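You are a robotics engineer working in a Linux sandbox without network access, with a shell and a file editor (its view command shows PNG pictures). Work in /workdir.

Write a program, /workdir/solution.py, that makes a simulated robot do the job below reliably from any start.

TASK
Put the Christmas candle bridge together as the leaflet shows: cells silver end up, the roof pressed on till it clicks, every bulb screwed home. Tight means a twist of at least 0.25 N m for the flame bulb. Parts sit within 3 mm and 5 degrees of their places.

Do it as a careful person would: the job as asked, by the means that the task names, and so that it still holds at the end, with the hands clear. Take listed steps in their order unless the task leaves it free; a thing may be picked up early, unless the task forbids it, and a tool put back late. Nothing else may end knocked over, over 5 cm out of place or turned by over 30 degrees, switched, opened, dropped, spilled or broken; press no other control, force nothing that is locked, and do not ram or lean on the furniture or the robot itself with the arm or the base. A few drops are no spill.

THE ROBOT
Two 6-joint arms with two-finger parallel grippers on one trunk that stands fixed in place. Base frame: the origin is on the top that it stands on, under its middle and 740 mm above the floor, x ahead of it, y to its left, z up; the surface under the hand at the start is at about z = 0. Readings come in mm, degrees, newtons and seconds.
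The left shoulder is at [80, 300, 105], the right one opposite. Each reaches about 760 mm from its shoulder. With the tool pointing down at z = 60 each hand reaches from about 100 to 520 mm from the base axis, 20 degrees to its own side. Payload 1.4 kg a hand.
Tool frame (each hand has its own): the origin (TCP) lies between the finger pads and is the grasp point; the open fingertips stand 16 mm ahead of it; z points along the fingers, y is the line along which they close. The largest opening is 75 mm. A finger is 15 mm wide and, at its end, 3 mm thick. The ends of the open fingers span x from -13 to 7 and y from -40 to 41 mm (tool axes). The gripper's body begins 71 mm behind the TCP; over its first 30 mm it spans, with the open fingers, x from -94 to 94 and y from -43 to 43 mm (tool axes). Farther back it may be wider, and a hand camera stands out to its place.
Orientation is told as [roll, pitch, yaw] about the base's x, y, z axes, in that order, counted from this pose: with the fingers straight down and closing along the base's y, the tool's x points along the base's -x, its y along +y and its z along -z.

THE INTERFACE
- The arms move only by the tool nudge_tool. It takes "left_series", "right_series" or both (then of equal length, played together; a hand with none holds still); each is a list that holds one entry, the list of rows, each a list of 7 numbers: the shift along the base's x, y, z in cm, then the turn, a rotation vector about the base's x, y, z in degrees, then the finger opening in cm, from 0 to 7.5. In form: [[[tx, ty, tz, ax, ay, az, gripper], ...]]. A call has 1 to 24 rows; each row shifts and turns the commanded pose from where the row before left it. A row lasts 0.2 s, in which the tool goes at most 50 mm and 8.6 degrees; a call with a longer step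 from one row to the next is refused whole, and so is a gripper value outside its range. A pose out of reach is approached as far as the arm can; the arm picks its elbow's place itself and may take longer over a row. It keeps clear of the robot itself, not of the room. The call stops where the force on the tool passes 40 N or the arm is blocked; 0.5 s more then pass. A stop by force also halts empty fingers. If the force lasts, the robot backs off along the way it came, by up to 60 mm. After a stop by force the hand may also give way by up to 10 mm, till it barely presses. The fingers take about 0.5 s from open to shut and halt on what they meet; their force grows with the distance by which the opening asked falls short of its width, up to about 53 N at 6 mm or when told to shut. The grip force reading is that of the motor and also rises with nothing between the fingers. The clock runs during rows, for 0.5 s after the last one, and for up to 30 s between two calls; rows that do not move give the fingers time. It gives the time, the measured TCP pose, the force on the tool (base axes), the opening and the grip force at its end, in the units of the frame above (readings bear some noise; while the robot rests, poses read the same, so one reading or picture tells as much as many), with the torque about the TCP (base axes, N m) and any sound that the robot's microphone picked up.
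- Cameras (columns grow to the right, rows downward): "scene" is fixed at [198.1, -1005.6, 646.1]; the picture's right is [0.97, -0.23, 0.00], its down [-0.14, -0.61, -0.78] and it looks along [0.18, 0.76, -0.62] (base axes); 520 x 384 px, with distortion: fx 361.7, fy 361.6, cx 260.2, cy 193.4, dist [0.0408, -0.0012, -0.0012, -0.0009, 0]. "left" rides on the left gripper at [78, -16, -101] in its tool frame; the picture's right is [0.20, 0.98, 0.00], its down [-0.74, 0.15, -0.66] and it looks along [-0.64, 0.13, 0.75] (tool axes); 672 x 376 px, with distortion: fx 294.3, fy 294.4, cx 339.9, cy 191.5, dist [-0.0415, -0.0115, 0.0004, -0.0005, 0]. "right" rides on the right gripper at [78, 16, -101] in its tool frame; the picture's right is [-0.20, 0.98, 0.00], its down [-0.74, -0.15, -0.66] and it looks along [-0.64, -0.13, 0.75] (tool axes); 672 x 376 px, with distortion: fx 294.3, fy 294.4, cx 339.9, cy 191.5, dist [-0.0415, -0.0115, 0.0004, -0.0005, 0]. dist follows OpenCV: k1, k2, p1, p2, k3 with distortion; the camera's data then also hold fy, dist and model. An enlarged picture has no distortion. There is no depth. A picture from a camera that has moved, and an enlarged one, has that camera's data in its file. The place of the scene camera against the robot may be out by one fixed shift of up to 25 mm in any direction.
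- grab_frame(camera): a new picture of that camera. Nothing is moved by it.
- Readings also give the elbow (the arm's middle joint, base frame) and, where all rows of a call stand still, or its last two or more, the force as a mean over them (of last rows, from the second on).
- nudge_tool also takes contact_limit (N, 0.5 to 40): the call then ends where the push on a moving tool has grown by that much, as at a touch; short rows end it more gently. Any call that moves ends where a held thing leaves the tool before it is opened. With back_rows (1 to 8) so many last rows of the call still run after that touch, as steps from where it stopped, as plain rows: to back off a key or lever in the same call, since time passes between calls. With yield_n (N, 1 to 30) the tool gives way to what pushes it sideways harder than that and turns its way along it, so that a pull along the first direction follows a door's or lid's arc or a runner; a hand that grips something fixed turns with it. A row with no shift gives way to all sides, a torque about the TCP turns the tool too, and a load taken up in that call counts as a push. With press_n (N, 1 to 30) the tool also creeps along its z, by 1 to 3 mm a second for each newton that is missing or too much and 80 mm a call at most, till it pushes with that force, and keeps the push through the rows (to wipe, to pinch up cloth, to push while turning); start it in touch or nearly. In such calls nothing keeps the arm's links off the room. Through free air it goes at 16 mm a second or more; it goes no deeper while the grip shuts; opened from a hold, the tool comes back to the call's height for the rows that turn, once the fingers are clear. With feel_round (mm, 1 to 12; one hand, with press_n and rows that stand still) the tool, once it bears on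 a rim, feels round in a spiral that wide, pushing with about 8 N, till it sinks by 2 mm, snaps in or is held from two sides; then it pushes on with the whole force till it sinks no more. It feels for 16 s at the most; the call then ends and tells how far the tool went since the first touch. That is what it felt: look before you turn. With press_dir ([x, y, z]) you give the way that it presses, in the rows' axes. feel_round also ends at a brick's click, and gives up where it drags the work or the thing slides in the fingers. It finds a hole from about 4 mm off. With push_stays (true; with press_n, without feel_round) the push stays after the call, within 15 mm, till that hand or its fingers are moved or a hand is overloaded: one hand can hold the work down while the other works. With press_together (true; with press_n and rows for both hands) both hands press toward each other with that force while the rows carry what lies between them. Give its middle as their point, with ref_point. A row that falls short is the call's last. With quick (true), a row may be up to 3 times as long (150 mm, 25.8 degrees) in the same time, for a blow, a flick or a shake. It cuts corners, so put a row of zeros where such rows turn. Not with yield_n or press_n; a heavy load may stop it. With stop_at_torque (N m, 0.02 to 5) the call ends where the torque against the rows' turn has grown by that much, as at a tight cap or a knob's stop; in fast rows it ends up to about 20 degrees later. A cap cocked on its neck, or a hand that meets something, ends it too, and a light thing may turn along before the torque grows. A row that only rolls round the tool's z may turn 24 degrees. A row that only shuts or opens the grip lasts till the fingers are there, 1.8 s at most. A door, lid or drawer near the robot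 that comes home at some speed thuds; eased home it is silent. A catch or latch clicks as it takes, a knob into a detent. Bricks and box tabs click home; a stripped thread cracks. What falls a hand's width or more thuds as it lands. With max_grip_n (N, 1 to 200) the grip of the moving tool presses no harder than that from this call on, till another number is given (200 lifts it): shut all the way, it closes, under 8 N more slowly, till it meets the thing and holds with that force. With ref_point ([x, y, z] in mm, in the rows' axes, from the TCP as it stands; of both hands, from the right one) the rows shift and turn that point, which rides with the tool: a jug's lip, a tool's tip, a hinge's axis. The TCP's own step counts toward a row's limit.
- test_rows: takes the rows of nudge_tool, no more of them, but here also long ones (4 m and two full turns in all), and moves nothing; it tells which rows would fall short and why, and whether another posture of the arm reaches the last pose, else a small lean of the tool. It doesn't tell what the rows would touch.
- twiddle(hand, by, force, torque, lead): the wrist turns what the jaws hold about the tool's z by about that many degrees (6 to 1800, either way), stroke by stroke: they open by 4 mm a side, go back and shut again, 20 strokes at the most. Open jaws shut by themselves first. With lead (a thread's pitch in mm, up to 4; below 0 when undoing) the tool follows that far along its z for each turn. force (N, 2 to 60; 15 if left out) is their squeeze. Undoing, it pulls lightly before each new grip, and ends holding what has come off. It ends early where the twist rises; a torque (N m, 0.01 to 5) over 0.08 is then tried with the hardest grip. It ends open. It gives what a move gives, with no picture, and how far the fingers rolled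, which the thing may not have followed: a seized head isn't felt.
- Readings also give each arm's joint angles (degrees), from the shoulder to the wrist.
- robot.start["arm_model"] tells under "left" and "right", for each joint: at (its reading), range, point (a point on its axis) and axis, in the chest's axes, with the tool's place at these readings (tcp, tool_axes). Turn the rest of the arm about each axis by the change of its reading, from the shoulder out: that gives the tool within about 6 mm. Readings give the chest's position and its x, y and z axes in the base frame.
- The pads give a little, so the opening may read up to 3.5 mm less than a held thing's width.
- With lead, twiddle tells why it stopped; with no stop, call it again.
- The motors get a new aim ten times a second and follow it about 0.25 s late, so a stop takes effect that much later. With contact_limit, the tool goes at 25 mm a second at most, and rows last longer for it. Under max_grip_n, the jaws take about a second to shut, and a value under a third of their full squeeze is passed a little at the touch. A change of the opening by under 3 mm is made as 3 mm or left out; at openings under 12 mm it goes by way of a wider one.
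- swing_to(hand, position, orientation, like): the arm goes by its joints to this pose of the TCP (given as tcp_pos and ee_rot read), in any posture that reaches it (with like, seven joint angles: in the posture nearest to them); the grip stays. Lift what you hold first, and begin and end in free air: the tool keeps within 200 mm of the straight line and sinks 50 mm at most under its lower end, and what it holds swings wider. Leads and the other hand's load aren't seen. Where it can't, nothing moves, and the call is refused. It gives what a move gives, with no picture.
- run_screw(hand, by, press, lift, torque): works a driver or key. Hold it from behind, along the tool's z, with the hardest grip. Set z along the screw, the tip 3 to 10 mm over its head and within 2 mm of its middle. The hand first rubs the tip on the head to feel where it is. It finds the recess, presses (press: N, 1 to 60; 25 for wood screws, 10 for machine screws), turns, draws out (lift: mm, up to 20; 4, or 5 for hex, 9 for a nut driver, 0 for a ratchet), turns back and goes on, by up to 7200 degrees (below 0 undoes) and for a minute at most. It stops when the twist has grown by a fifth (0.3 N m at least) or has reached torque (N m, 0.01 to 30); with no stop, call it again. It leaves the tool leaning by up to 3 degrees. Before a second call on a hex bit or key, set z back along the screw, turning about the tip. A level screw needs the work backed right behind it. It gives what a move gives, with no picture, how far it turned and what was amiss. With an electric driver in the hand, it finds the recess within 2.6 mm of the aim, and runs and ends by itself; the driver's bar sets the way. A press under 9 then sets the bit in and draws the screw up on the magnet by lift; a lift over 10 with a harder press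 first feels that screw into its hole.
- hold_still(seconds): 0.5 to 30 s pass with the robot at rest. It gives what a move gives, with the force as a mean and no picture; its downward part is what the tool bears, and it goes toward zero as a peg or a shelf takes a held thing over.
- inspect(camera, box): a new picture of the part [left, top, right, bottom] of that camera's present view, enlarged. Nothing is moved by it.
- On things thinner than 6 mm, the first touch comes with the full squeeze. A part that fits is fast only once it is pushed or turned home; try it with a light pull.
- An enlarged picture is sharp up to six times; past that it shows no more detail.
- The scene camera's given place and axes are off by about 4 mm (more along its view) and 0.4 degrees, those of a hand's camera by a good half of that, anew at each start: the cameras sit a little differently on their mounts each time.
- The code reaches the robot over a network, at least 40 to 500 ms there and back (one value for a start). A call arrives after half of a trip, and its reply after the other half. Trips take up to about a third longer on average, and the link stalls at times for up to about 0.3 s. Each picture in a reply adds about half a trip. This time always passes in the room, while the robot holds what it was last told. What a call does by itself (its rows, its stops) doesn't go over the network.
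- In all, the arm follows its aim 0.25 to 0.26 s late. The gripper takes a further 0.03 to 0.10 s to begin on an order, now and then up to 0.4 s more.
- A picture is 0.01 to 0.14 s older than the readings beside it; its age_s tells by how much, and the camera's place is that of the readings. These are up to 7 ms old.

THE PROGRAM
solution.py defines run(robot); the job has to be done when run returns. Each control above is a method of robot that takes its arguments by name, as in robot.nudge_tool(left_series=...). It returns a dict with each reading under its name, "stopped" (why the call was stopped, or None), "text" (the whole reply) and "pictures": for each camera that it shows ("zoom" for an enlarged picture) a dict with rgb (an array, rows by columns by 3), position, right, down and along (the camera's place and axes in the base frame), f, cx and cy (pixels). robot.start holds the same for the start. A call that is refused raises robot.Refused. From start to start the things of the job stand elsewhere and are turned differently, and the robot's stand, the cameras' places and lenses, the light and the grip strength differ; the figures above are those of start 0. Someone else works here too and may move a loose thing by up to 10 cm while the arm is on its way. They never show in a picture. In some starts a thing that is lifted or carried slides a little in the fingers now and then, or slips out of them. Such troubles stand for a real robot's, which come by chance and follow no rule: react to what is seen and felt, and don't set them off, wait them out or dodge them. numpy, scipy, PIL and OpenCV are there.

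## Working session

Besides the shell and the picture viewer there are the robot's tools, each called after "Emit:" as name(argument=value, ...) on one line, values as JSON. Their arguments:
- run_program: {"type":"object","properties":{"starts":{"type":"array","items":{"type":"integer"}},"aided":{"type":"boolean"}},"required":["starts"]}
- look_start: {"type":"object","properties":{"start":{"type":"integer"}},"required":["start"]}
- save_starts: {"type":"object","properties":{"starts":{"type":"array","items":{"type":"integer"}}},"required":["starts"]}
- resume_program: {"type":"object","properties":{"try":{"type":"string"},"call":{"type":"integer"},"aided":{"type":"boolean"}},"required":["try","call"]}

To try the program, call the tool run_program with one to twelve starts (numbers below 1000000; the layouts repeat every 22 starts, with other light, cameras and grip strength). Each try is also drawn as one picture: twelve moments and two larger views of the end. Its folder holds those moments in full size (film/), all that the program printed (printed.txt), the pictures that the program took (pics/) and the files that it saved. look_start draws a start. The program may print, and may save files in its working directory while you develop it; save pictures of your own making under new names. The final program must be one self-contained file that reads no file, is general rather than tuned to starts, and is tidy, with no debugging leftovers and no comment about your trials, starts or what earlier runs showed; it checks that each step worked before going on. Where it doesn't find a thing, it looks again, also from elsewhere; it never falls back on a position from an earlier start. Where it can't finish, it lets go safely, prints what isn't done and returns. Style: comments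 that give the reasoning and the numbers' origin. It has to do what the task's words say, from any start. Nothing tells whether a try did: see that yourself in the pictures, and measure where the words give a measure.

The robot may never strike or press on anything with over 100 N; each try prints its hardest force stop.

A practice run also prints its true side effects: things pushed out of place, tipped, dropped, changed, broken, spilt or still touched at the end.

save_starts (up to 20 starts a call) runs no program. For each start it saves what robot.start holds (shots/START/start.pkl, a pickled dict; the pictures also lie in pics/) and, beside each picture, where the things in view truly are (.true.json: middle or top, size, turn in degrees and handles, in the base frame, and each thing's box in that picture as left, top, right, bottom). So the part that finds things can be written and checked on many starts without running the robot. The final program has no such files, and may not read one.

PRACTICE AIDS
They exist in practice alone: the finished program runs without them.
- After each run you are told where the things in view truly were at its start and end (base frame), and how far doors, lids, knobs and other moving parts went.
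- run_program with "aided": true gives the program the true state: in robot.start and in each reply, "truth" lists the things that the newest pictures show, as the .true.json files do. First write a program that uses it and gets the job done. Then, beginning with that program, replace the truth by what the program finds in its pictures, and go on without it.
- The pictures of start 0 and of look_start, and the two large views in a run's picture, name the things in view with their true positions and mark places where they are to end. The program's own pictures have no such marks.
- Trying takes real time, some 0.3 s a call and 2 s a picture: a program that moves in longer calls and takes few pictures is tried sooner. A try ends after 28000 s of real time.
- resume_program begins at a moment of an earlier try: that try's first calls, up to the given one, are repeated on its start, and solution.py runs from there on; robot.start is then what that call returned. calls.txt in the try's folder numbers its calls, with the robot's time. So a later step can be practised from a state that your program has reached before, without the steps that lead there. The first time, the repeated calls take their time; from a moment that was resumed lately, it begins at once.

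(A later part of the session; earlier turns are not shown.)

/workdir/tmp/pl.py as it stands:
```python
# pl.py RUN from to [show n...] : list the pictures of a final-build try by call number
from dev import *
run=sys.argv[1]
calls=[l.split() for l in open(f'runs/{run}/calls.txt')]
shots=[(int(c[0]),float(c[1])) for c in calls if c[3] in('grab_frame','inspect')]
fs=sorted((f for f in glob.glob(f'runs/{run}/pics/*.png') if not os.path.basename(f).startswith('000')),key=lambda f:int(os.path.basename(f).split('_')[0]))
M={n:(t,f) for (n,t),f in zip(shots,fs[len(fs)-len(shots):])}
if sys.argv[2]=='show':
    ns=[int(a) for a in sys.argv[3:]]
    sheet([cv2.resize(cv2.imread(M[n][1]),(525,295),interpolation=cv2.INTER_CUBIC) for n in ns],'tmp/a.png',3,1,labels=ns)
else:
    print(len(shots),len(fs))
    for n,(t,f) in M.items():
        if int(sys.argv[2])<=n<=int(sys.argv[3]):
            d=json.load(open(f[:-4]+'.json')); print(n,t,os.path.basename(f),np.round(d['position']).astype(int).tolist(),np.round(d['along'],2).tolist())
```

View /workdir/tmp/a.png

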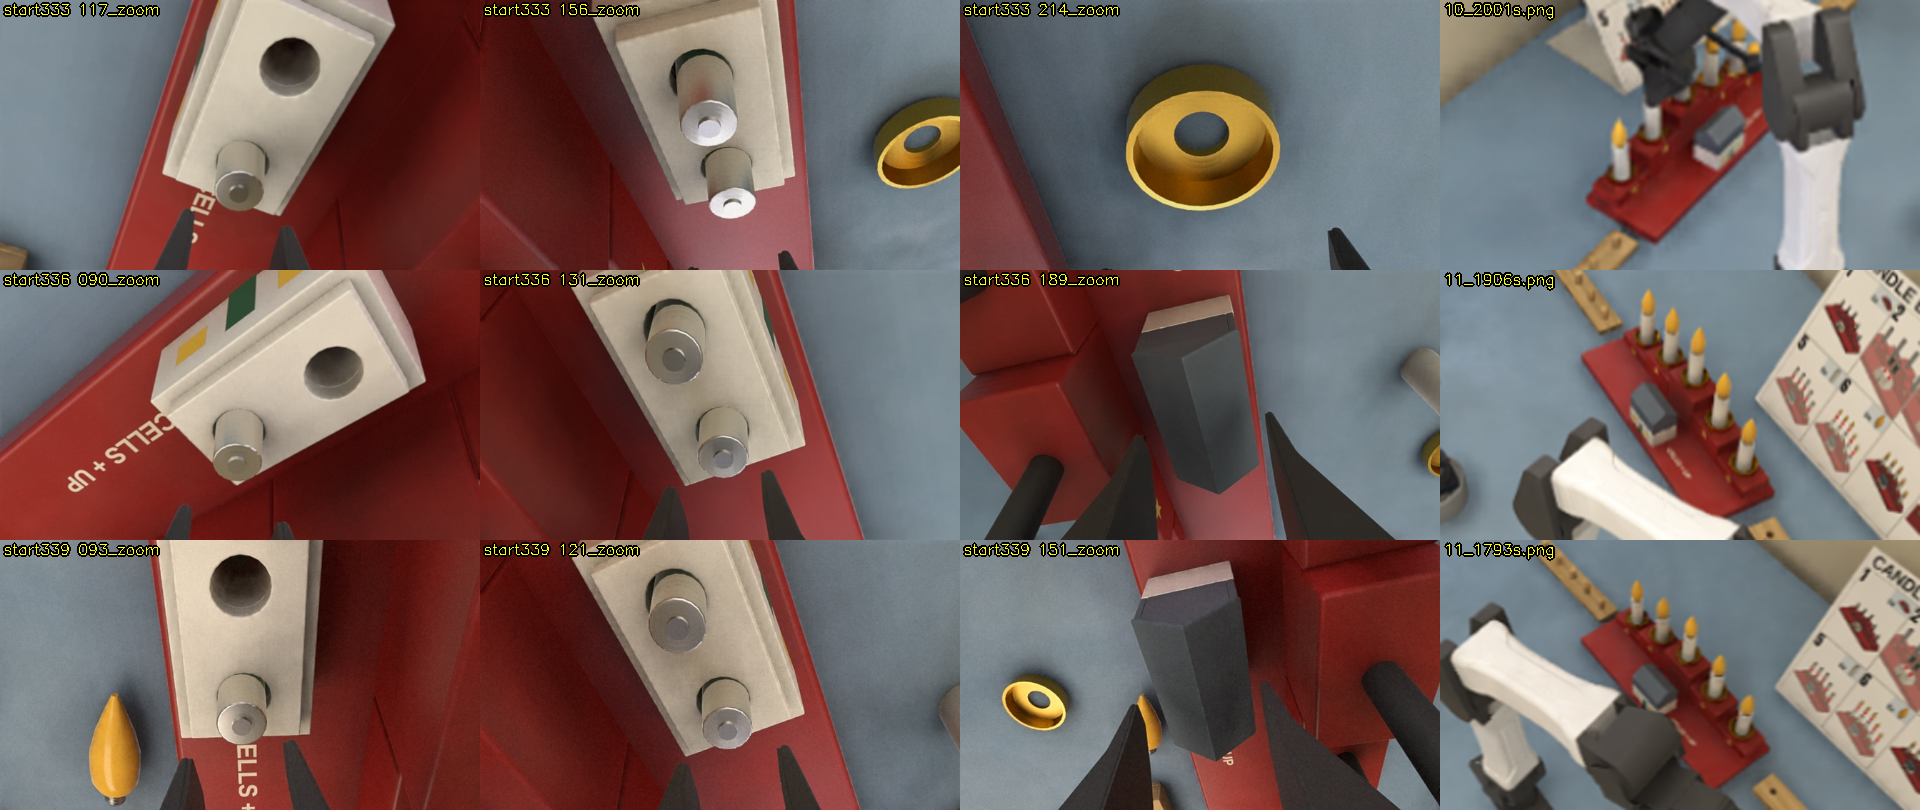

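Emit:
run_program(starts=[334,337,340])

```text
start 334: the program ran to its end; ended at 1773 s after 1163 calls; force stops 0; side effects: none; picture: runs/049_start334/film.png
truly, at the start (base frame, mm): drip dish middle [298.0, 95.0, 6.0], turned -79.0 degrees; candle sleeve middle [85.0, 86.0, 18.0], turned 48.0 degrees; drip dish middle [116.0, 73.0, 6.0], turned -66.0 degrees; candle sleeve middle [269.0, -77.0, 31.0], turned 164.0 degrees; drip dish middle [532.0, 161.0, 6.0], turned -167.0 degrees; candle sleeve middle [303.0, 25.0, 31.0], turned 104.0 degrees; drip dish middle [250.0, -255.0, 6.0], turned -18.0 degrees; candle sleeve middle [211.0, 85.0, 31.0], turned 180.0 degrees; drip dish middle [195.0, -135.0, 6.0], turned 73.0 degrees; candle sleeve middle [192.0, 9.0, 31.0], turned 84.0 degrees; green cell middle [194.0, -290.0, 25.0], turned 64.0 degrees; green cell middle [292.0, -593.0, 25.0], turned -108.0 degrees; flame bulb middle [463.0, -661.0, 10.0], turned 12.0 degrees; flame bulb middle [482.0, -471.0, 10.0], turned -117.0 degrees; flame bulb middle [178.0, -604.0, 10.0], turned 79.0 degrees; flame bulb middle [347.0, -538.0, 10.0], turned -114.0 degrees
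truly, at the end (base frame, mm): drip dish middle [411.0, -443.0, 46.0], turned 180.0 degrees; candle sleeve middle [413.0, -299.0, 122.0], turned -89.0 degrees; drip dish middle [412.0, -299.0, 94.0], turned -179.0 degrees; candle sleeve middle [413.0, -155.0, 74.0], turned -173.0 degrees; drip dish middle [413.0, -227.0, 70.0], turned -179.0 degrees; candle sleeve middle [412.0, -371.0, 98.0], turned 61.0 degrees; drip dish middle [412.0, -370.0, 70.0], turned -49.0 degrees; candle sleeve middle [412.0, -443.0, 74.0], turned 128.0 degrees; drip dish middle [413.0, -156.0, 46.0], turned 74.0 degrees; candle sleeve middle [413.0, -227.0, 98.0], turned 64.0 degrees; flame bulb middle [412.0, -371.0, 148.0], turned -23.0 degrees; flame bulb middle [411.0, -443.0, 124.0], turned 44.0 degrees; flame bulb middle [413.0, -155.0, 124.0], turned 48.0 degrees; flame bulb middle [412.0, -299.0, 172.0], turned 69.0 degrees; flame bulb middle [413.0, -227.0, 148.0], turned -65.0 degrees; cottage roof middle [342.0, -299.0, 67.0], turned 90.0 degrees
The candle bridge is put together.

start 337: the program ran to its end; ended at 1716 s after 1184 calls; force stops 0; side effects: none; picture: runs/049_start337/film.png
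truly, at the start (base frame, mm): drip dish middle [262.0, 169.0, 6.0], turned -91.0 degrees; candle sleeve middle [333.0, 53.0, 31.0], turned 41.0 degrees; drip dish middle [262.0, -260.0, 6.0], turned 167.0 degrees; candle sleeve middle [249.0, 94.0, 31.0], turned -99.0 degrees; drip dish middle [146.0, 130.0, 6.0], turned 51.0 degrees; candle sleeve middle [193.0, -89.0, 31.0], turned 73.0 degrees; drip dish middle [383.0, 239.0, 6.0], turned 56.0 degrees; candle sleeve middle [459.0, 156.0, 31.0], turned -178.0 degrees; drip dish middle [262.0, -75.0, 6.0], turned -87.0 degrees; candle sleeve middle [451.0, 75.0, 31.0], turned 133.0 degrees; green cell middle [188.0, -305.0, 25.0], turned -105.0 degrees; green cell middle [154.0, -429.0, 25.0], turned -136.0 degrees; flame bulb middle [301.0, -747.0, 10.0], turned -89.0 degrees; flame bulb middle [283.0, -628.0, 10.0], turned -42.0 degrees; flame bulb middle [445.0, -686.0, 10.0], turned -131.0 degrees; flame bulb middle [335.0, -540.0, 10.0], turned -40.0 degrees
truly, at the end (base frame, mm): drip dish middle [414.0, -372.0, 70.0], turned 161.0 degrees; candle sleeve middle [413.0, -155.0, 74.0], turned 34.0 degrees; drip dish middle [414.0, -227.0, 70.0], turned -113.0 degrees; candle sleeve middle [413.0, -372.0, 98.0], turned -115.0 degrees; drip dish middle [413.0, -443.0, 46.0], turned -6.0 degrees; candle sleeve middle [413.0, -228.0, 98.0], turned -6.0 degrees; drip dish middle [413.0, -300.0, 94.0], turned 144.0 degrees; candle sleeve middle [413.0, -300.0, 122.0], turned 83.0 degrees; drip dish middle [414.0, -155.0, 46.0], turned 22.0 degrees; candle sleeve middle [413.0, -443.0, 74.0], turned 36.0 degrees; green cell middle [343.0, -283.0, 43.0], turned 95.0 degrees; green cell middle [343.0, -315.0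, 43.0], turned 84.0 degrees; flame bulb middle [413.0, -371.0, 148.0], turned -38.0 degrees; flame bulb middle [413.0, -155.0, 124.0], turned -12.0 degrees; flame bulb middle [413.0, -299.0, 172.0], turned -53.0 degrees; flame bulb middle [413.0, -443.0, 124.0], turned -40.0 degrees
dish 3: the dish has shifted in the fingers
The candle bridge is put together.

start 340: the program ran to its end; ended at 2230 s after 1648 calls; force stops 0; side effects: none; picture: runs/049_start340/film.png
truly, at the start (base frame, mm): drip dish middle [461.0, 279.0, 6.0], turned 3.0 degrees; candle sleeve middle [274.0, 538.0, 31.0], turned -128.0 degrees; drip dish middle [193.0, 572.0, 6.0], turned 5.0 degrees; candle sleeve middle [367.0, 256.0, 23.0], turned -36.0 degrees; drip dish middle [160.0, 197.0, 6.0], turned 125.0 degrees; drip dish middle [258.0, 295.0, 6.0], turned -4.0 degrees; candle sleeve middle [255.0, 110.0, 19.0], turned 79.0 degrees; drip dish middle [223.0, 106.0, 6.0], turned -118.0 degrees; candle sleeve middle [433.0, 494.0, 31.0], turned 43.0 degrees; green cell middle [258.0, -19.0, 25.0], turned -100.0 degrees; flame bulb middle [277.0, -376.0, 10.0], turned -21.0 degrees; flame bulb middle [365.0, -486.0, 10.0], turned 177.0 degrees; flame bulb middle [319.0, -410.0, 10.0], turned 30.0 degrees; flame bulb middle [441.0, -462.0, 10.0], turned -81.0 degrees; flame bulb middle [466.0, -389.0, 10.0], turned 8.0 degrees; cottage roof middle [163.0, -92.0, 21.0], turned 8.0 degrees
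truly, at the end (base frame, mm): drip dish middle [407.0, 120.0, 70.0], turned -23.0 degrees; candle sleeve middle [398.0, -96.0, 74.0], turned 40.0 degrees; drip dish middle [401.0, -24.0, 70.0], turned 134.0 degrees; candle sleeve middle [404.0, 48.0, 122.0], turned -130.0 degrees; drip dish middle [398.0, -96.0, 46.0], turned -175.0 degrees; candle sleeve middle [401.0, -24.0, 98.0], turned -9.0 degrees; drip dish middle [410.0, 191.0, 46.0], turned -48.0 degrees; candle sleeve middle [407.0, 120.0, 98.0], turned 139.0 degrees; drip dish middle [404.0, 48.0, 94.0], turned -40.0 degrees; candle sleeve middle [410.0, 192.0, 74.0], turned 103.0 degrees; flame bulb middle [410.0, 192.0, 124.0], turned 7.0 degrees; flame bulb middle [404.0, 48.0, 172.0], turned -73.0 degrees; flame bulb middle [398.0, -96.0, 124.0], turned -32.0 degrees; flame bulb middle [401.0, -24.0, 148.0], turned -64.0 degrees; flame bulb middle [407.0, 120.0, 148.0], turned 86.0 degrees; cottage roof middle [334.0, 51.0, 67.0], turned 88.0 degrees
dish 5: the dish does not go in
sleeve 3: the sleeve does not go in
bulb 3: the bridge is not where it was
bulb 3: the bridge is not where it was
The candle bridge is put together.
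```

```bash
cd /workdir && ./py tmp/chk.py 049
```

```text
(no output)
```

View /workdir/tmp/a.png

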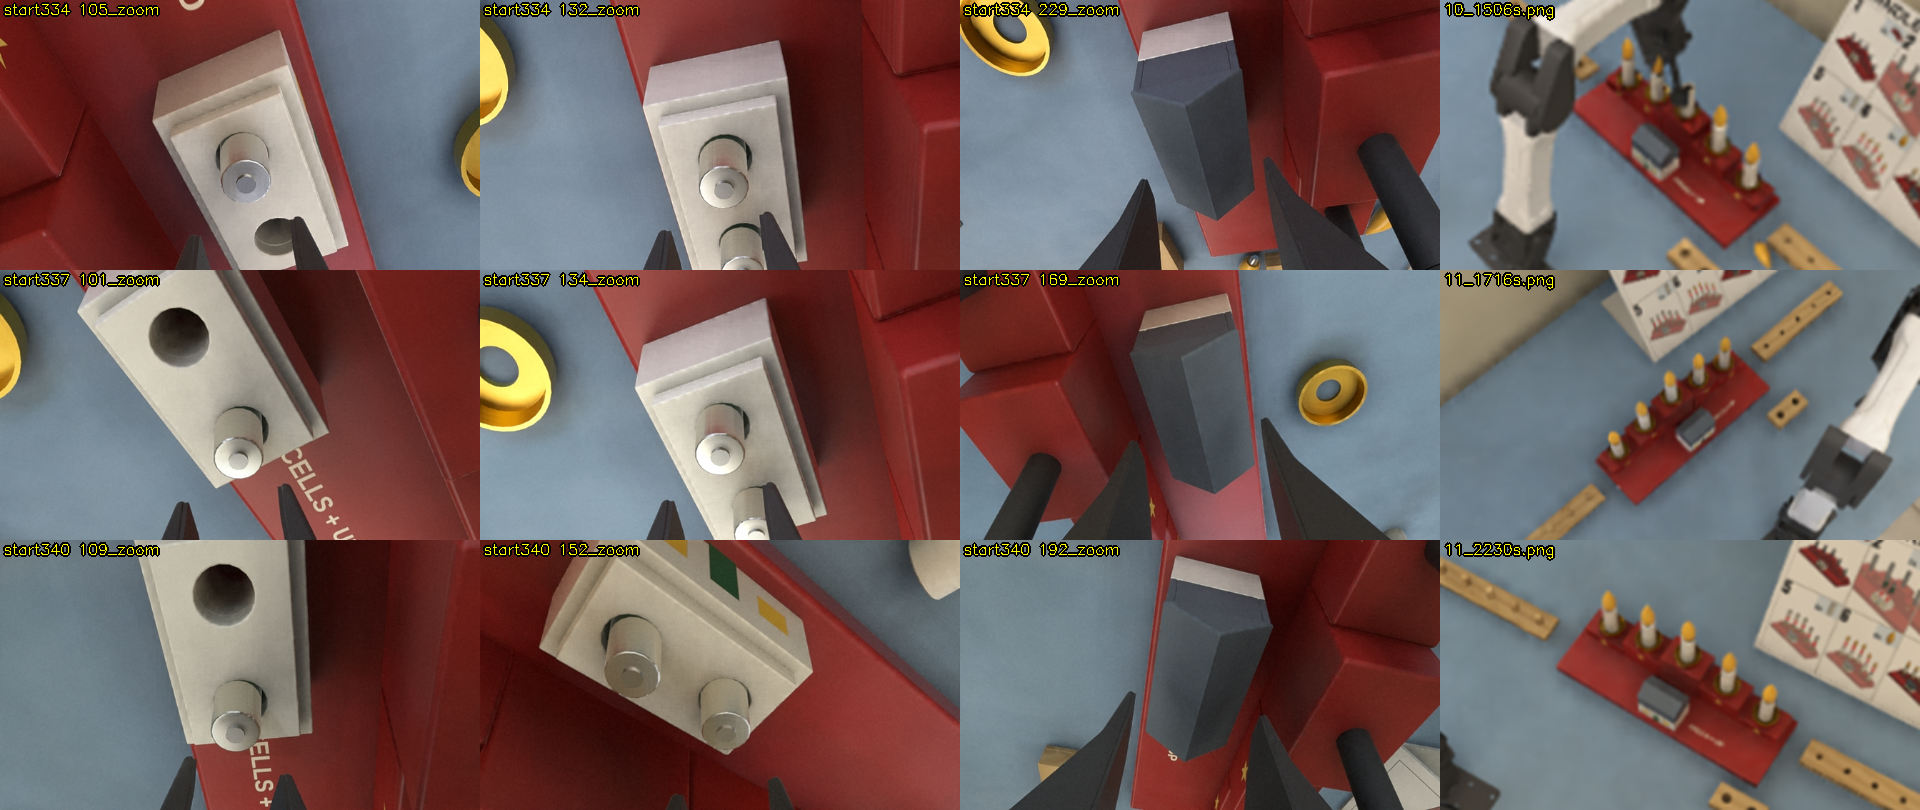

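```bash
cd /workdir && ./py tmp/pl.py 049_start340 0 2000 | awk 'NR>1{n=$1; w=substr($3,length($3)-8,5); if(w!="_zoom") printf "%s %s %s %s %s | ", $1,w,$4,$5,$6; if(w!="_zoom" && ++k%5==0) print ""}'; tail -3 runs/049_start340/calls.txt
```

```text
4 right [208, -91, 408] | 7 right [187, -73, 388] | 9 right [202, 59, 395] | 13 right [266, 73, 430] | 15 right [274, -92, 423] | 
17 right [311, -210, 440] | 19 right [228, -428, 384] | 21 right [318, -416, 398] | 25 _left [161, 41, 379] | 27 _left [232, 50, 448] | 
30 _left [363, 358, 472] | 32 _left [308, 347, 417] | 34 _left [260, 169, 415] | 36 _left [344, 220, 379] | 38 _left [379, 354, 373] | 
40 _left [279, 307, 353] | 42 _left [253, 397, 326] | 45 _left [-4, -124, 323] | 47 _left [-7, -86, 281] | 49 _left [38, -100, 354] | 
52 _left [292, 486, 335] | 54 _left [157, -3, 176] | 63 _left [360, 123, 203] | 92 right [133, -232, 168] | 101 right [262, -4, 195] | 
130 _left [243, -77, 155] | 140 _left [330, 137, 196] | 167 right [55, 156, 128] | 177 right [396, -207, 201] | 205 _left [372, 215, 134] | 
214 _left [398, 293, 214] | 322 _left [451, 96, 142] | 328 _left [448, 96, 137] | 331 _left [365, 343, 285] | 333 _left [209, 359, 338] | 
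335 _left [274, 438, 362] | 337 _left [183, 367, 134] | 346 _left [398, 294, 214] | 378 _left [280, 510, 120] | 388 _left [376, 88, 223] | 
410 _left [396, 236, 121] | 419 _left [378, 224, 226] | 452 _left [149, 103, 122] | 461 _left [69, -113, 87] | 467 _left [70, -114, 82] | 
469 _left [249, 210, 125] | 478 _left [307, 94, 252] | 498 _left [343, 433, 124] | 509 _left [354, 12, 210] | 569 _left [306, 532, 122] | 
579 _left [315, 99, 205] | 599 _left [243, 302, 126] | 609 _left [377, 93, 232] | 646 right [187, -176, 183] | 655 right [283, 71, 190] | 
709 _left [357, 386, 108] | 719 _left [180, 171, 150] | 725 _left [182, 171, 154] | 728 _left [178, 260, 179] | 739 _left [284, -14, 216] | 
875 _left [498, 256, 86] | 881 _left [501, 251, 76] | 883 _left [283, 160, 290] | 885 _left [266, 243, 305] | 889 right [252, -442, 306] | 
891 right [256, -325, 322] | 893 right [248, -379, 324] | 897 _left [434, 225, 124] | 906 _left [377, 168, 255] | 949 right [275, -419, 172] | 
958 right [304, -10, 131] | 974 right [393, -212, 210] | 1043 right [246, -349, 176] | 1053 right [280, 190, 134] | 1122 _left [350, 102, 231] | 
1195 right [260, -466, 124] | 1204 right [164, -189, 121] | 1210 right [166, -187, 122] | 1213 right [444, -383, 158] | 1223 right [171, -318, 147] | 
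1229 right [170, -318, 150] | 1231 right [170, -276, 175] | 1240 right [294, 37, 154] | 1269 right [418, -155, 204] | 1348 right [300, 38, 181] | 
1368 right [362, -389, 139] | 1377 right [142, -505, 134] | 1383 right [144, -506, 138] | 1385 right [208, -442, 180] | 1394 right [363, -6, 197] | 
1420 _left [304, 52, 237] | 1496 _left [29, -7, 328] | 1498 _left [332, 125, 373] | 1500 _left [433, 430, 358] | 1502 _left [283, 60, 344] | 
1505 right [152, -50, 184] | 1515 right [290, -20, 182] | 1547 right [406, -86, 221] | 1621 right [302, -39, 192] | 1625 right [310, -142, 307] | 
1627 right [380, -80, 226] | 1629 right [380, -80, 226] | 1633 right [268, -160, 278] | 1635 right [384, -84, 214] | 1646 2222.8 s nudge_tool
1647 2224.6 s nudge_tool
1648 2230.1 s nudge_tool
```

View /workdir/runs/049_start340/film.png

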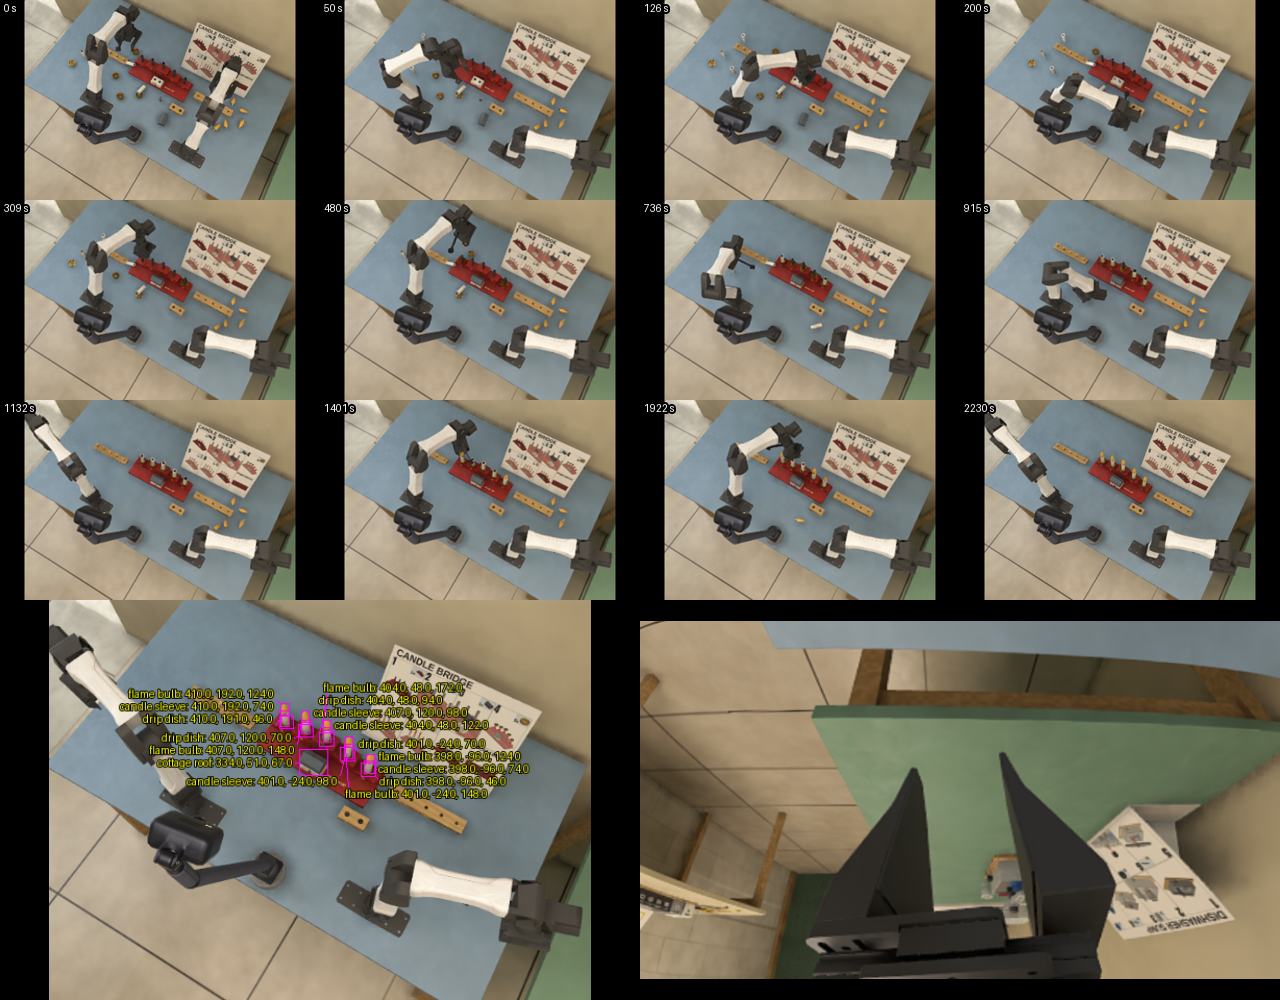

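```bash
cd /workdir && ./py tmp/pl.py 049_start340 1545 1648; ./py tmp/pl.py 049_start340 show $(./py tmp/pl.py 049_start340 1595 1648 | awk 'NR>1{print $1}' | head -12)
```

```text
579 579
1545 2049.7 1616_zoom.png [290, -17, 185] [0.84, 0.45, 0.31]
1547 2054.0 1618_right.png [406, -86, 221] [-0.0, 1.0, -0.05]
1548 2054.2 1619_zoom.png [406, -86, 221] [-0.0, 1.0, -0.05]
1555 2065.2 1626_zoom.png [273, 70, 197] [0.98, -0.17, -0.1]
1562 2078.9 1633_zoom.png [274, 68, 196] [0.98, -0.16, -0.11]
1570 2093.1 1641_zoom.png [276, 68, 198] [0.98, -0.17, -0.09]
1577 2106.7 1648_zoom.png [275, 69, 196] [0.98, -0.17, -0.1]
1584 2120.1 1655_zoom.png [275, 68, 196] [0.98, -0.17, -0.09]
1591 2133.1 1663_zoom.png [276, 70, 196] [0.98, -0.17, -0.09]
1598 2146.2 1670_zoom.png [274, 70, 195] [0.98, -0.16, -0.09]
1605 2159.5 1677_zoom.png [275, 70, 194] [0.98, -0.17, -0.09]
1613 2173.8 1685_zoom.png [271, 70, 193] [0.98, -0.17, -0.09]
1620 2185.7 1692_zoom.png [302, -39, 192] [0.75, 0.66, -0.06]
1621 2185.8 1693_right.png [302, -39, 192] [0.75, 0.66, -0.06]
1622 2186.0 1694_zoom.png [302, -39, 192] [0.75, 0.66, -0.06]
1625 2193.2 1697_right.png [310, -142, 307] [-0.03, 0.09, -1.0]
1627 2198.7 1699_right.png [380, -80, 226] [0.17, 0.98, -0.14]
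1628 2199.0 1700_zoom.png [380, -80, 226] [0.17, 0.98, -0.14]
1629 2199.1 1701_right.png [380, -80, 226] [0.17, 0.98, -0.14]
1630 2199.3 1702_zoom.png [380, -80, 226] [0.17, 0.98, -0.14]
1633 2205.0 1705_right.png [268, -160, 278] [0.13, 0.68, -0.72]
1635 2209.1 1707_right.png [384, -84, 214] [0.18, 0.98, -0.06]
1636 2209.3 1708_zoom.png [384, -84, 214] [0.18, 0.98, -0.06]
1645 2221.8 1717_zoom.png [277, 71, 196] [0.98, -0.17, -0.09]
```

View /workdir/tmp/a.png

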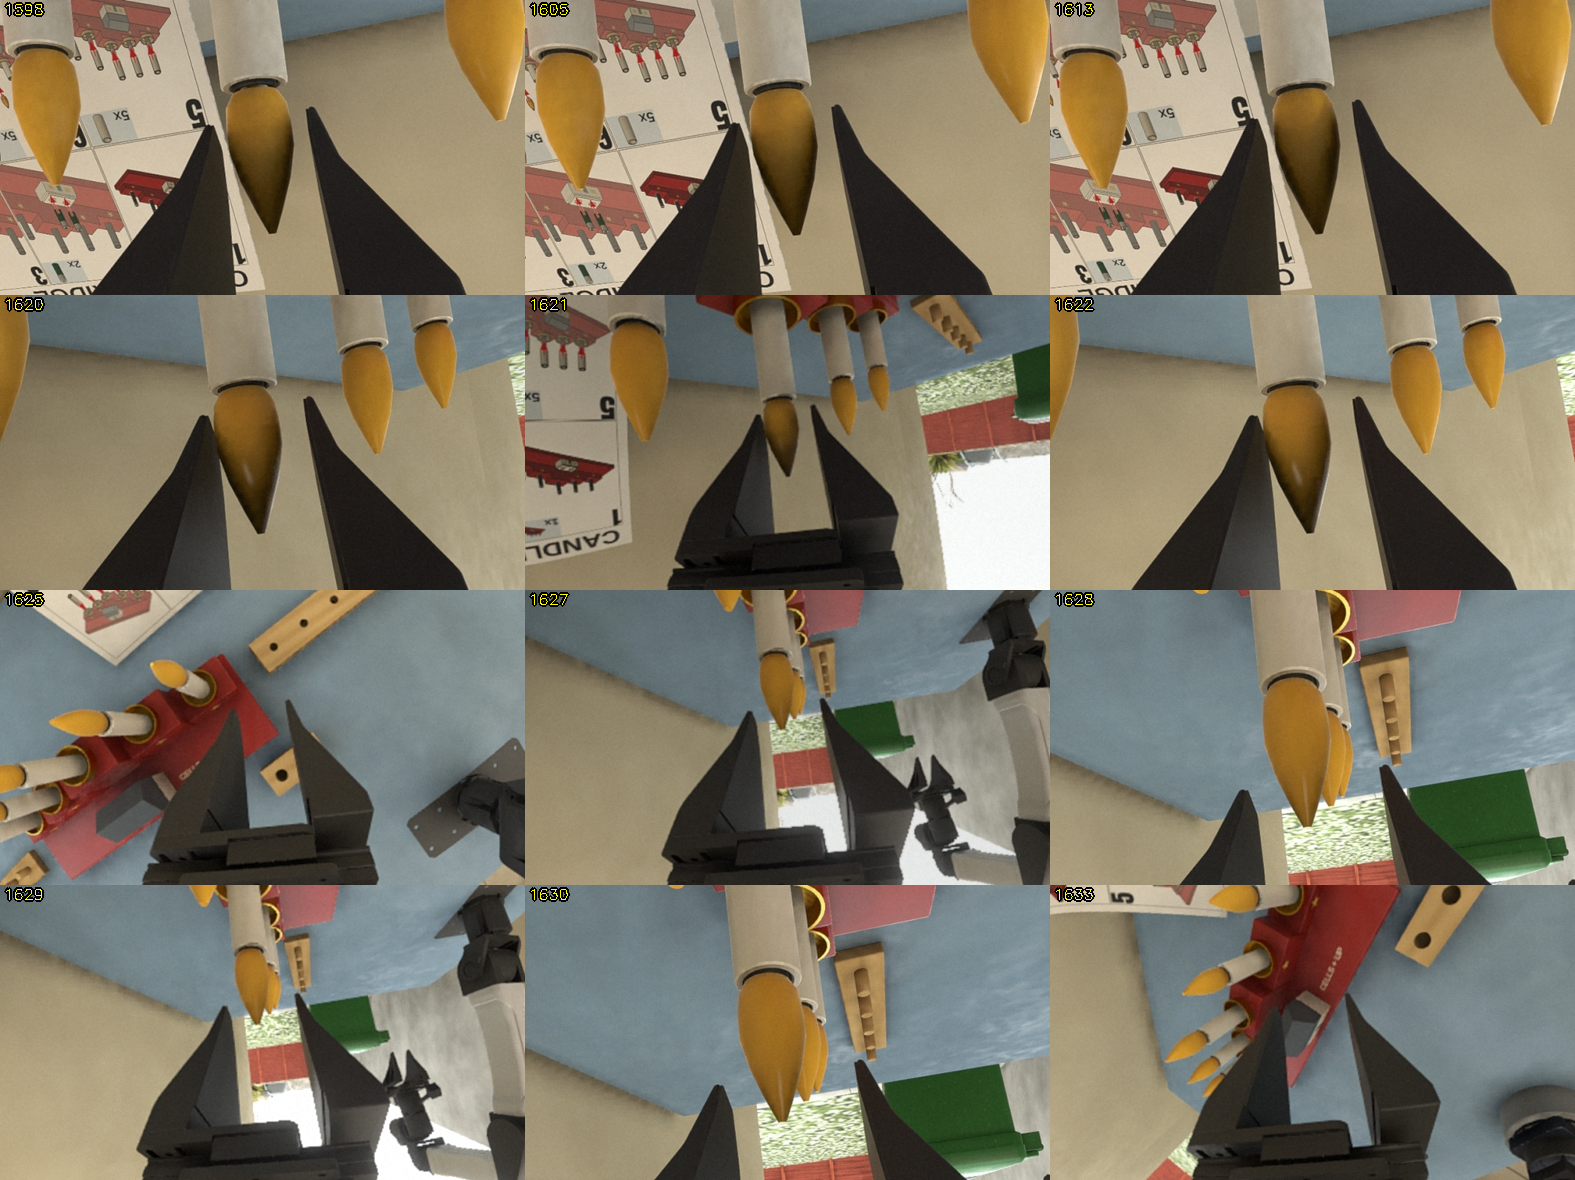

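```bash
cd /workdir && md5sum solution.py && ls tries 2>/dev/null | tail -3; ls
```

```text
80f2ba4d929453300605f1a97bcb76f1  solution.py
__pycache__
b.sh
build.sh
dev.py
kin.py
old
pics
py
runs
shapefit.py
shots
solution.py
src
start0
states
tmp
tools.py
truth.py
```

Emit:
run_program(starts=[345,351,342,341])

```text
start 345: the program ran to its end; ended at 1970 s after 1376 calls; force stops 0; side effects: none; picture: runs/050_start345/film.png
truly, at the start (base frame, mm): drip dish middle [218.0, 151.0, 6.0], turned -120.0 degrees; candle sleeve middle [194.0, -51.0, 31.0], turned -60.0 degrees; drip dish middle [591.0, 57.0, 6.0], turned -160.0 degrees; candle sleeve middle [191.0, -103.0, 31.0], turned 13.0 degrees; drip dish middle [254.0, -297.0, 6.0], turned -141.0 degrees; candle sleeve middle [377.0, 237.0, 31.0], turned 59.0 degrees; drip dish middle [117.0, -72.0, 6.0], turned 23.0 degrees; candle sleeve middle [480.0, -243.0, 31.0], turned -20.0 degrees; drip dish middle [531.0, -40.0, 6.0], turned 86.0 degrees; candle sleeve middle [278.0, 53.0, 31.0], turned 71.0 degrees; green cell middle [194.0, -270.0, 25.0], turned 64.0 degrees; green cell middle [249.0, -557.0, 25.0], turned -69.0 degrees; flame bulb middle [468.0, -759.0, 10.0], turned -1.0 degrees; flame bulb middle [231.0, -713.0, 10.0], turned 106.0 degrees; flame bulb middle [360.0, -802.0, 10.0], turned -106.0 degrees; flame bulb middle [423.0, -817.0, 10.0], turned 128.0 degrees
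truly, at the end (base frame, mm): drip dish middle [415.0, -155.0, 46.0], turned -172.0 degrees; candle sleeve middle [415.0, -155.0, 74.0], turned -144.0 degrees; drip dish middle [413.0, -298.0, 94.0], turned -112.0 degrees; candle sleeve middle [413.0, -443.0, 74.0], turned -136.0 degrees; drip dish middle [413.0, -370.0, 70.0], turned 68.0 degrees; candle sleeve middle [414.0, -227.0, 98.0], turned 60.0 degrees; drip dish middle [412.0, -443.0, 46.0], turned -146.0 degrees; candle sleeve middle [414.0, -299.0, 122.0], turned -82.0 degrees; drip dish middle [413.0, -227.0, 70.0], turned -49.0 degrees; candle sleeve middle [413.0, -371.0, 98.0], turned 0.0 degrees; flame bulb middle [413.0, -299.0, 172.0], turned 28.0 degrees; flame bulb middle [412.0, -443.0, 124.0], turned -34.0 degrees; flame bulb middle [413.0, -371.0, 148.0], turned -28.0 degrees; flame bulb middle [413.0, -227.0, 148.0], turned 50.0 degrees; flame bulb middle [414.0, -155.0, 124.0], turned -36.0 degrees; cottage roof middle [343.0, -298.0, 67.0], turned -90.0 degrees
the roof: the roof does not sit in the fingers as it should
the roof: the roof is not where it was
The candle bridge is put together.

start 351: the program ran to its end; ended at 2133 s after 1128 calls; force stops 0; side effects: none; picture: runs/050_start351/film.png
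truly, at the start (base frame, mm): drip dish middle [336.0, 273.0, 6.0], turned 135.0 degrees; candle sleeve middle [437.0, 62.0, 31.0], turned -174.0 degrees; drip dish middle [551.0, -107.0, 6.0], turned -115.0 degrees; candle sleeve middle [303.0, 17.0, 31.0], turned -87.0 degrees; drip dish middle [72.0, -101.0, 6.0], turned 94.0 degrees; candle sleeve middle [293.0, 75.0, 31.0], turned 38.0 degrees; drip dish middle [150.0, 85.0, 6.0], turned 15.0 degrees; candle sleeve middle [478.0, -304.0, 31.0], turned 113.0 degrees; drip dish middle [490.0, -366.0, 6.0], turned -65.0 degrees; candle sleeve middle [481.0, 65.0, 43.0], turned -5.0 degrees; green cell middle [155.0, -456.0, 25.0], turned 77.0 degrees; flame bulb middle [328.0, -542.0, 10.0], turned 67.0 degrees; flame bulb middle [193.0, -538.0, 10.0], turned 105.0 degrees; flame bulb middle [453.0, -694.0, 10.0], turned 60.0 degrees; flame bulb middle [218.0, -618.0, 10.0], turned 128.0 degrees; flame bulb middle [478.0, -737.0, 10.0], turned 168.0 degrees
truly, at the end (base frame, mm): candle sleeve middle [414.0, -371.0, 98.0], turned 141.0 degrees; candle sleeve middle [415.0, -155.0, 74.0], turned 118.0 degrees; drip dish middle [413.0, -155.0, 46.0], turned 143.0 degrees; candle sleeve middle [414.0, -443.0, 74.0], turned 64.0 degrees; drip dish middle [414.0, -443.0, 46.0], turned -71.0 degrees; candle sleeve middle [414.0, -300.0, 122.0], turned -137.0 degrees; drip dish middle [414.0, -371.0, 70.0], turned -15.0 degrees; green cell middle [344.0, -314.0, 43.0], turned 8.0 degrees; flame bulb middle [414.0, -155.0, 124.0], turned -33.0 degrees; flame bulb middle [414.0, -371.0, 148.0], turned -29.0 degrees; flame bulb middle [414.0, -299.0, 172.0], turned -45.0 degrees; flame bulb middle [414.0, -443.0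, 124.0], turned -30.0 degrees; flame bulb middle [414.0, -227.0, 148.0], turned 44.0 degrees; cottage roof middle [344.0, -299.0, 67.0], turned 90.0 degrees; cell holder middle [255.0, -480.0, 11.0], turned -90.0 degrees; bulb holder middle [390.0, -645.0, 9.0], turned -90.0 degrees
The candle bridge is put together.

start 342: the program ran to its end; ended at 1885 s after 1331 calls; force stops 0; side effects: none; picture: runs/050_start342/film.png
truly, at the start (base frame, mm): drip dish middle [499.0, 310.0, 6.0], turned -133.0 degrees; candle sleeve middle [332.0, 181.0, 31.0], turned -169.0 degrees; drip dish middle [158.0, 64.0, 6.0], turned 21.0 degrees; candle sleeve middle [320.0, 400.0, 31.0], turned -101.0 degrees; drip dish middle [255.0, 61.0, 6.0], turned -110.0 degrees; candle sleeve middle [228.0, 293.0, 31.0], turned -63.0 degrees; drip dish middle [82.0, 169.0, 6.0], turned -144.0 degrees; candle sleeve middle [327.0, 355.0, 10.0], turned 90.0 degrees; drip dish middle [209.0, -119.0, 6.0], turned 167.0 degrees; candle sleeve middle [370.0, 245.0, 43.0], turned -37.0 degrees; green cell middle [247.0, -204.0, 25.0], turned -133.0 degrees; flame bulb middle [338.0, -611.0, 10.0], turned -89.0 degrees; flame bulb middle [433.0, -611.0, 10.0], turned 155.0 degrees; flame bulb middle [483.0, -409.0, 10.0], turned 142.0 degrees; flame bulb middle [340.0, -359.0, 10.0], turned 55.0 degrees; flame bulb middle [480.0, -459.0, 10.0], turned 180.0 degrees
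truly, at the end (base frame, mm): drip dish middle [412.0, 45.0, 46.0], turned 79.0 degrees; candle sleeve middle [414.0, -242.0, 74.0], turned 42.0 degrees; drip dish middle [414.0, -171.0, 70.0], turned -49.0 degrees; candle sleeve middle [413.0, -27.0, 98.0], turned 101.0 degrees; drip dish middle [413.0, -27.0, 70.0], turned -158.0 degrees; candle sleeve middle [413.0, -171.0, 98.0], turned -111.0 degrees; drip dish middle [413.0, -99.0, 94.0], turned -174.0 degrees; candle sleeve middle [414.0, -99.0, 122.0], turned -50.0 degrees; drip dish middle [414.0, -243.0, 46.0], turned 143.0 degrees; candle sleeve middle [413.0, 45.0, 74.0], turned -88.0 degrees; flame bulb middle [413.0, 45.0, 124.0], turned -169.0 degrees; flame bulb middle [414.0, -99.0, 172.0], turned -6.0 degrees; flame bulb middle [414.0, -171.0, 148.0], turned -72.0 degrees; flame bulb middle [414.0, -243.0, 124.0], turned -29.0 degrees; flame bulb middle [413.0, -27.0, 148.0], turned -134.0 degrees; cottage roof middle [344.0, -99.0, 67.0], turned -89.0 degrees
bulb 5: the bulb is not where it was
bulb 2: the bulb does not sit in the fingers as it should
bulb 2: the bulb is not where it was
The candle bridge is put together.

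start 341: the program ran to its end; ended at 2334 s after 1330 calls; force stops 0; side effects: none; picture: runs/050_start341/film.png
truly, at the start (base frame, mm): drip dish middle [343.0, 276.0, 6.0], turned -79.0 degrees; candle sleeve middle [378.0, -64.0, 43.0], turned 112.0 degrees; drip dish middle [284.0, 147.0, 6.0], turned 67.0 degrees; candle sleeve middle [486.0, -186.0, 31.0], turned -71.0 degrees; drip dish middle [251.0, -122.0, 6.0], turned 66.0 degrees; candle sleeve middle [436.0, 2.0, 31.0], turned 140.0 degrees; drip dish middle [183.0, -42.0, 6.0], turned 158.0 degrees; candle sleeve middle [265.0, 77.0, 43.0], turned -100.0 degrees; drip dish middle [261.0, 61.0, 6.0], turned 123.0 degrees; candle sleeve middle [276.0, -63.0, 31.0], turned 27.0 degrees; green cell middle [167.0, -306.0, 25.0], turned -30.0 degrees; green cell middle [255.0, -785.0, 25.0], turned 177.0 degrees; flame bulb middle [347.0, -687.0, 10.0], turned 155.0 degrees; flame bulb middle [435.0, -547.0, 10.0], turned 133.0 degrees; flame bulb middle [264.0, -720.0, 10.0], turned 9.0 degrees; flame bulb middle [263.0, -606.0, 10.0], turned 112.0 degrees
truly, at the end (base frame, mm): drip dish middle [411.0, -222.0, 70.0], turned -160.0 degrees; candle sleeve middle [412.0, -366.0, 98.0], turned 65.0 degrees; drip dish middle [412.0, -365.0, 70.0], turned -91.0 degrees; candle sleeve middle [410.0, -222.0, 98.0], turned 171.0 degrees; drip dish middle [411.0, -150.0, 46.0], turned 65.0 degrees; candle sleeve middle [411.0, -294.0, 122.0], turned 122.0 degrees; drip dish middle [411.0, -438.0, 46.0], turned -62.0 degrees; candle sleeve middle [410.0, -150.0, 74.0], turned -108.0 degrees; drip dish middle [411.0, -294.0, 94.0], turned -36.0 degrees; candle sleeve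 middle [411.0, -437.0, 74.0], turned 70.0 degrees; flame bulb middle [410.0, -222.0, 148.0], turned -55.0 degrees; flame bulb middle [412.0, -438.0, 124.0], turned -53.0 degrees; flame bulb middle [411.0, -366.0, 148.0], turned -47.0 degrees; flame bulb middle [410.0, -150.0, 124.0], turned -20.0 degrees; flame bulb middle [411.0, -294.0, 172.0], turned 69.0 degrees; cottage roof middle [341.0, -294.0, 67.0], turned 90.0 degrees
sleeve 4: the right hand does not get to its place
The candle bridge is put together.
```

```bash
cd /workdir && cat tmp/chk.py; ./py tmp/chk.py 050; ls runs/050_start345 runs/050_start345/film
```

```text
# chk.py RUNPREFIX : per try, the last close view of the first episodes at the cottage, and the clearest late scene view
from dev import *
ims=[]; labels=[]
for d in sorted(glob.glob(f'runs/{sys.argv[1]}*')):
    fs=sorted((f for f in glob.glob(d+'/pics/*.png') if not os.path.basename(f).startswith('000')),key=lambda f:int(os.path.basename(f).split('_')[0]))
    if len(fs)<100: continue
    def share(f,fn):
        b,g,r=np.moveaxis(cv2.resize(cv2.imread(f),(168,94),interpolation=cv2.INTER_AREA).astype(float)+4,-1,0); return fn(r,g,b).mean()
    red=lambda r,g,b:np.maximum(g,b)<0.6*r
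    early=[f for f in fs[:len(fs)//3] if 'zoom' in f]; at=[share(f,red)>0.1 for f in early]
    ends=[i for i in range(3,len(early)-1) if all(at[i-3:i+1]) and not at[i+1]]
    pick=[early[i] for i in ends[:3]]
    ims+=[cv2.resize(cv2.imread(f),(480,270)) for f in pick]; labels+=[d[9:]+' '+os.path.basename(f)[:-4] for f in pick]
    best=None
    for f in sorted(glob.glob(d+'/film/*.png'))[-3:]:
        im=cv2.imread(f); b,g,r=np.moveaxis(im.astype(float)+4,-1,0)
        m=cv2.dilate(cv2.erode(red(r,g,b).astype(np.uint8),np.ones((3,3),np.uint8)),np.ones((5,5),np.uint8)); n,_,st,ce=cv2.connectedComponentsWithStats(m); k=1+st[1:,4].argmax()
        if best is None or st[k,4]>0.8*best[0]: best=(st[k,4],f,im,ce[k])
    _,f,im,(u,v)=best
    ims.append(cv2.resize(cv2.getRectSubPix(im,(im.shape[1]*2//5,im.shape[1]*9//40),(u,v-12)),(480,270),interpolation=cv2.INTER_CUBIC)); labels.append(os.path.basename(f))
sheet(ims,'tmp/a.png',4,1,labels=labels)
runs/050_start345:
calls.txt
film
film.png
pics
printed.txt
solution.py

runs/050_start345/film:
00_0s.png
01_56s.png
02_118s.png
03_190s.png
04_302s.png
05_470s.png
06_719s.png
07_887s.png
08_1092s.png
09_1349s.png
10_1660s.png
11_1970s.png
```

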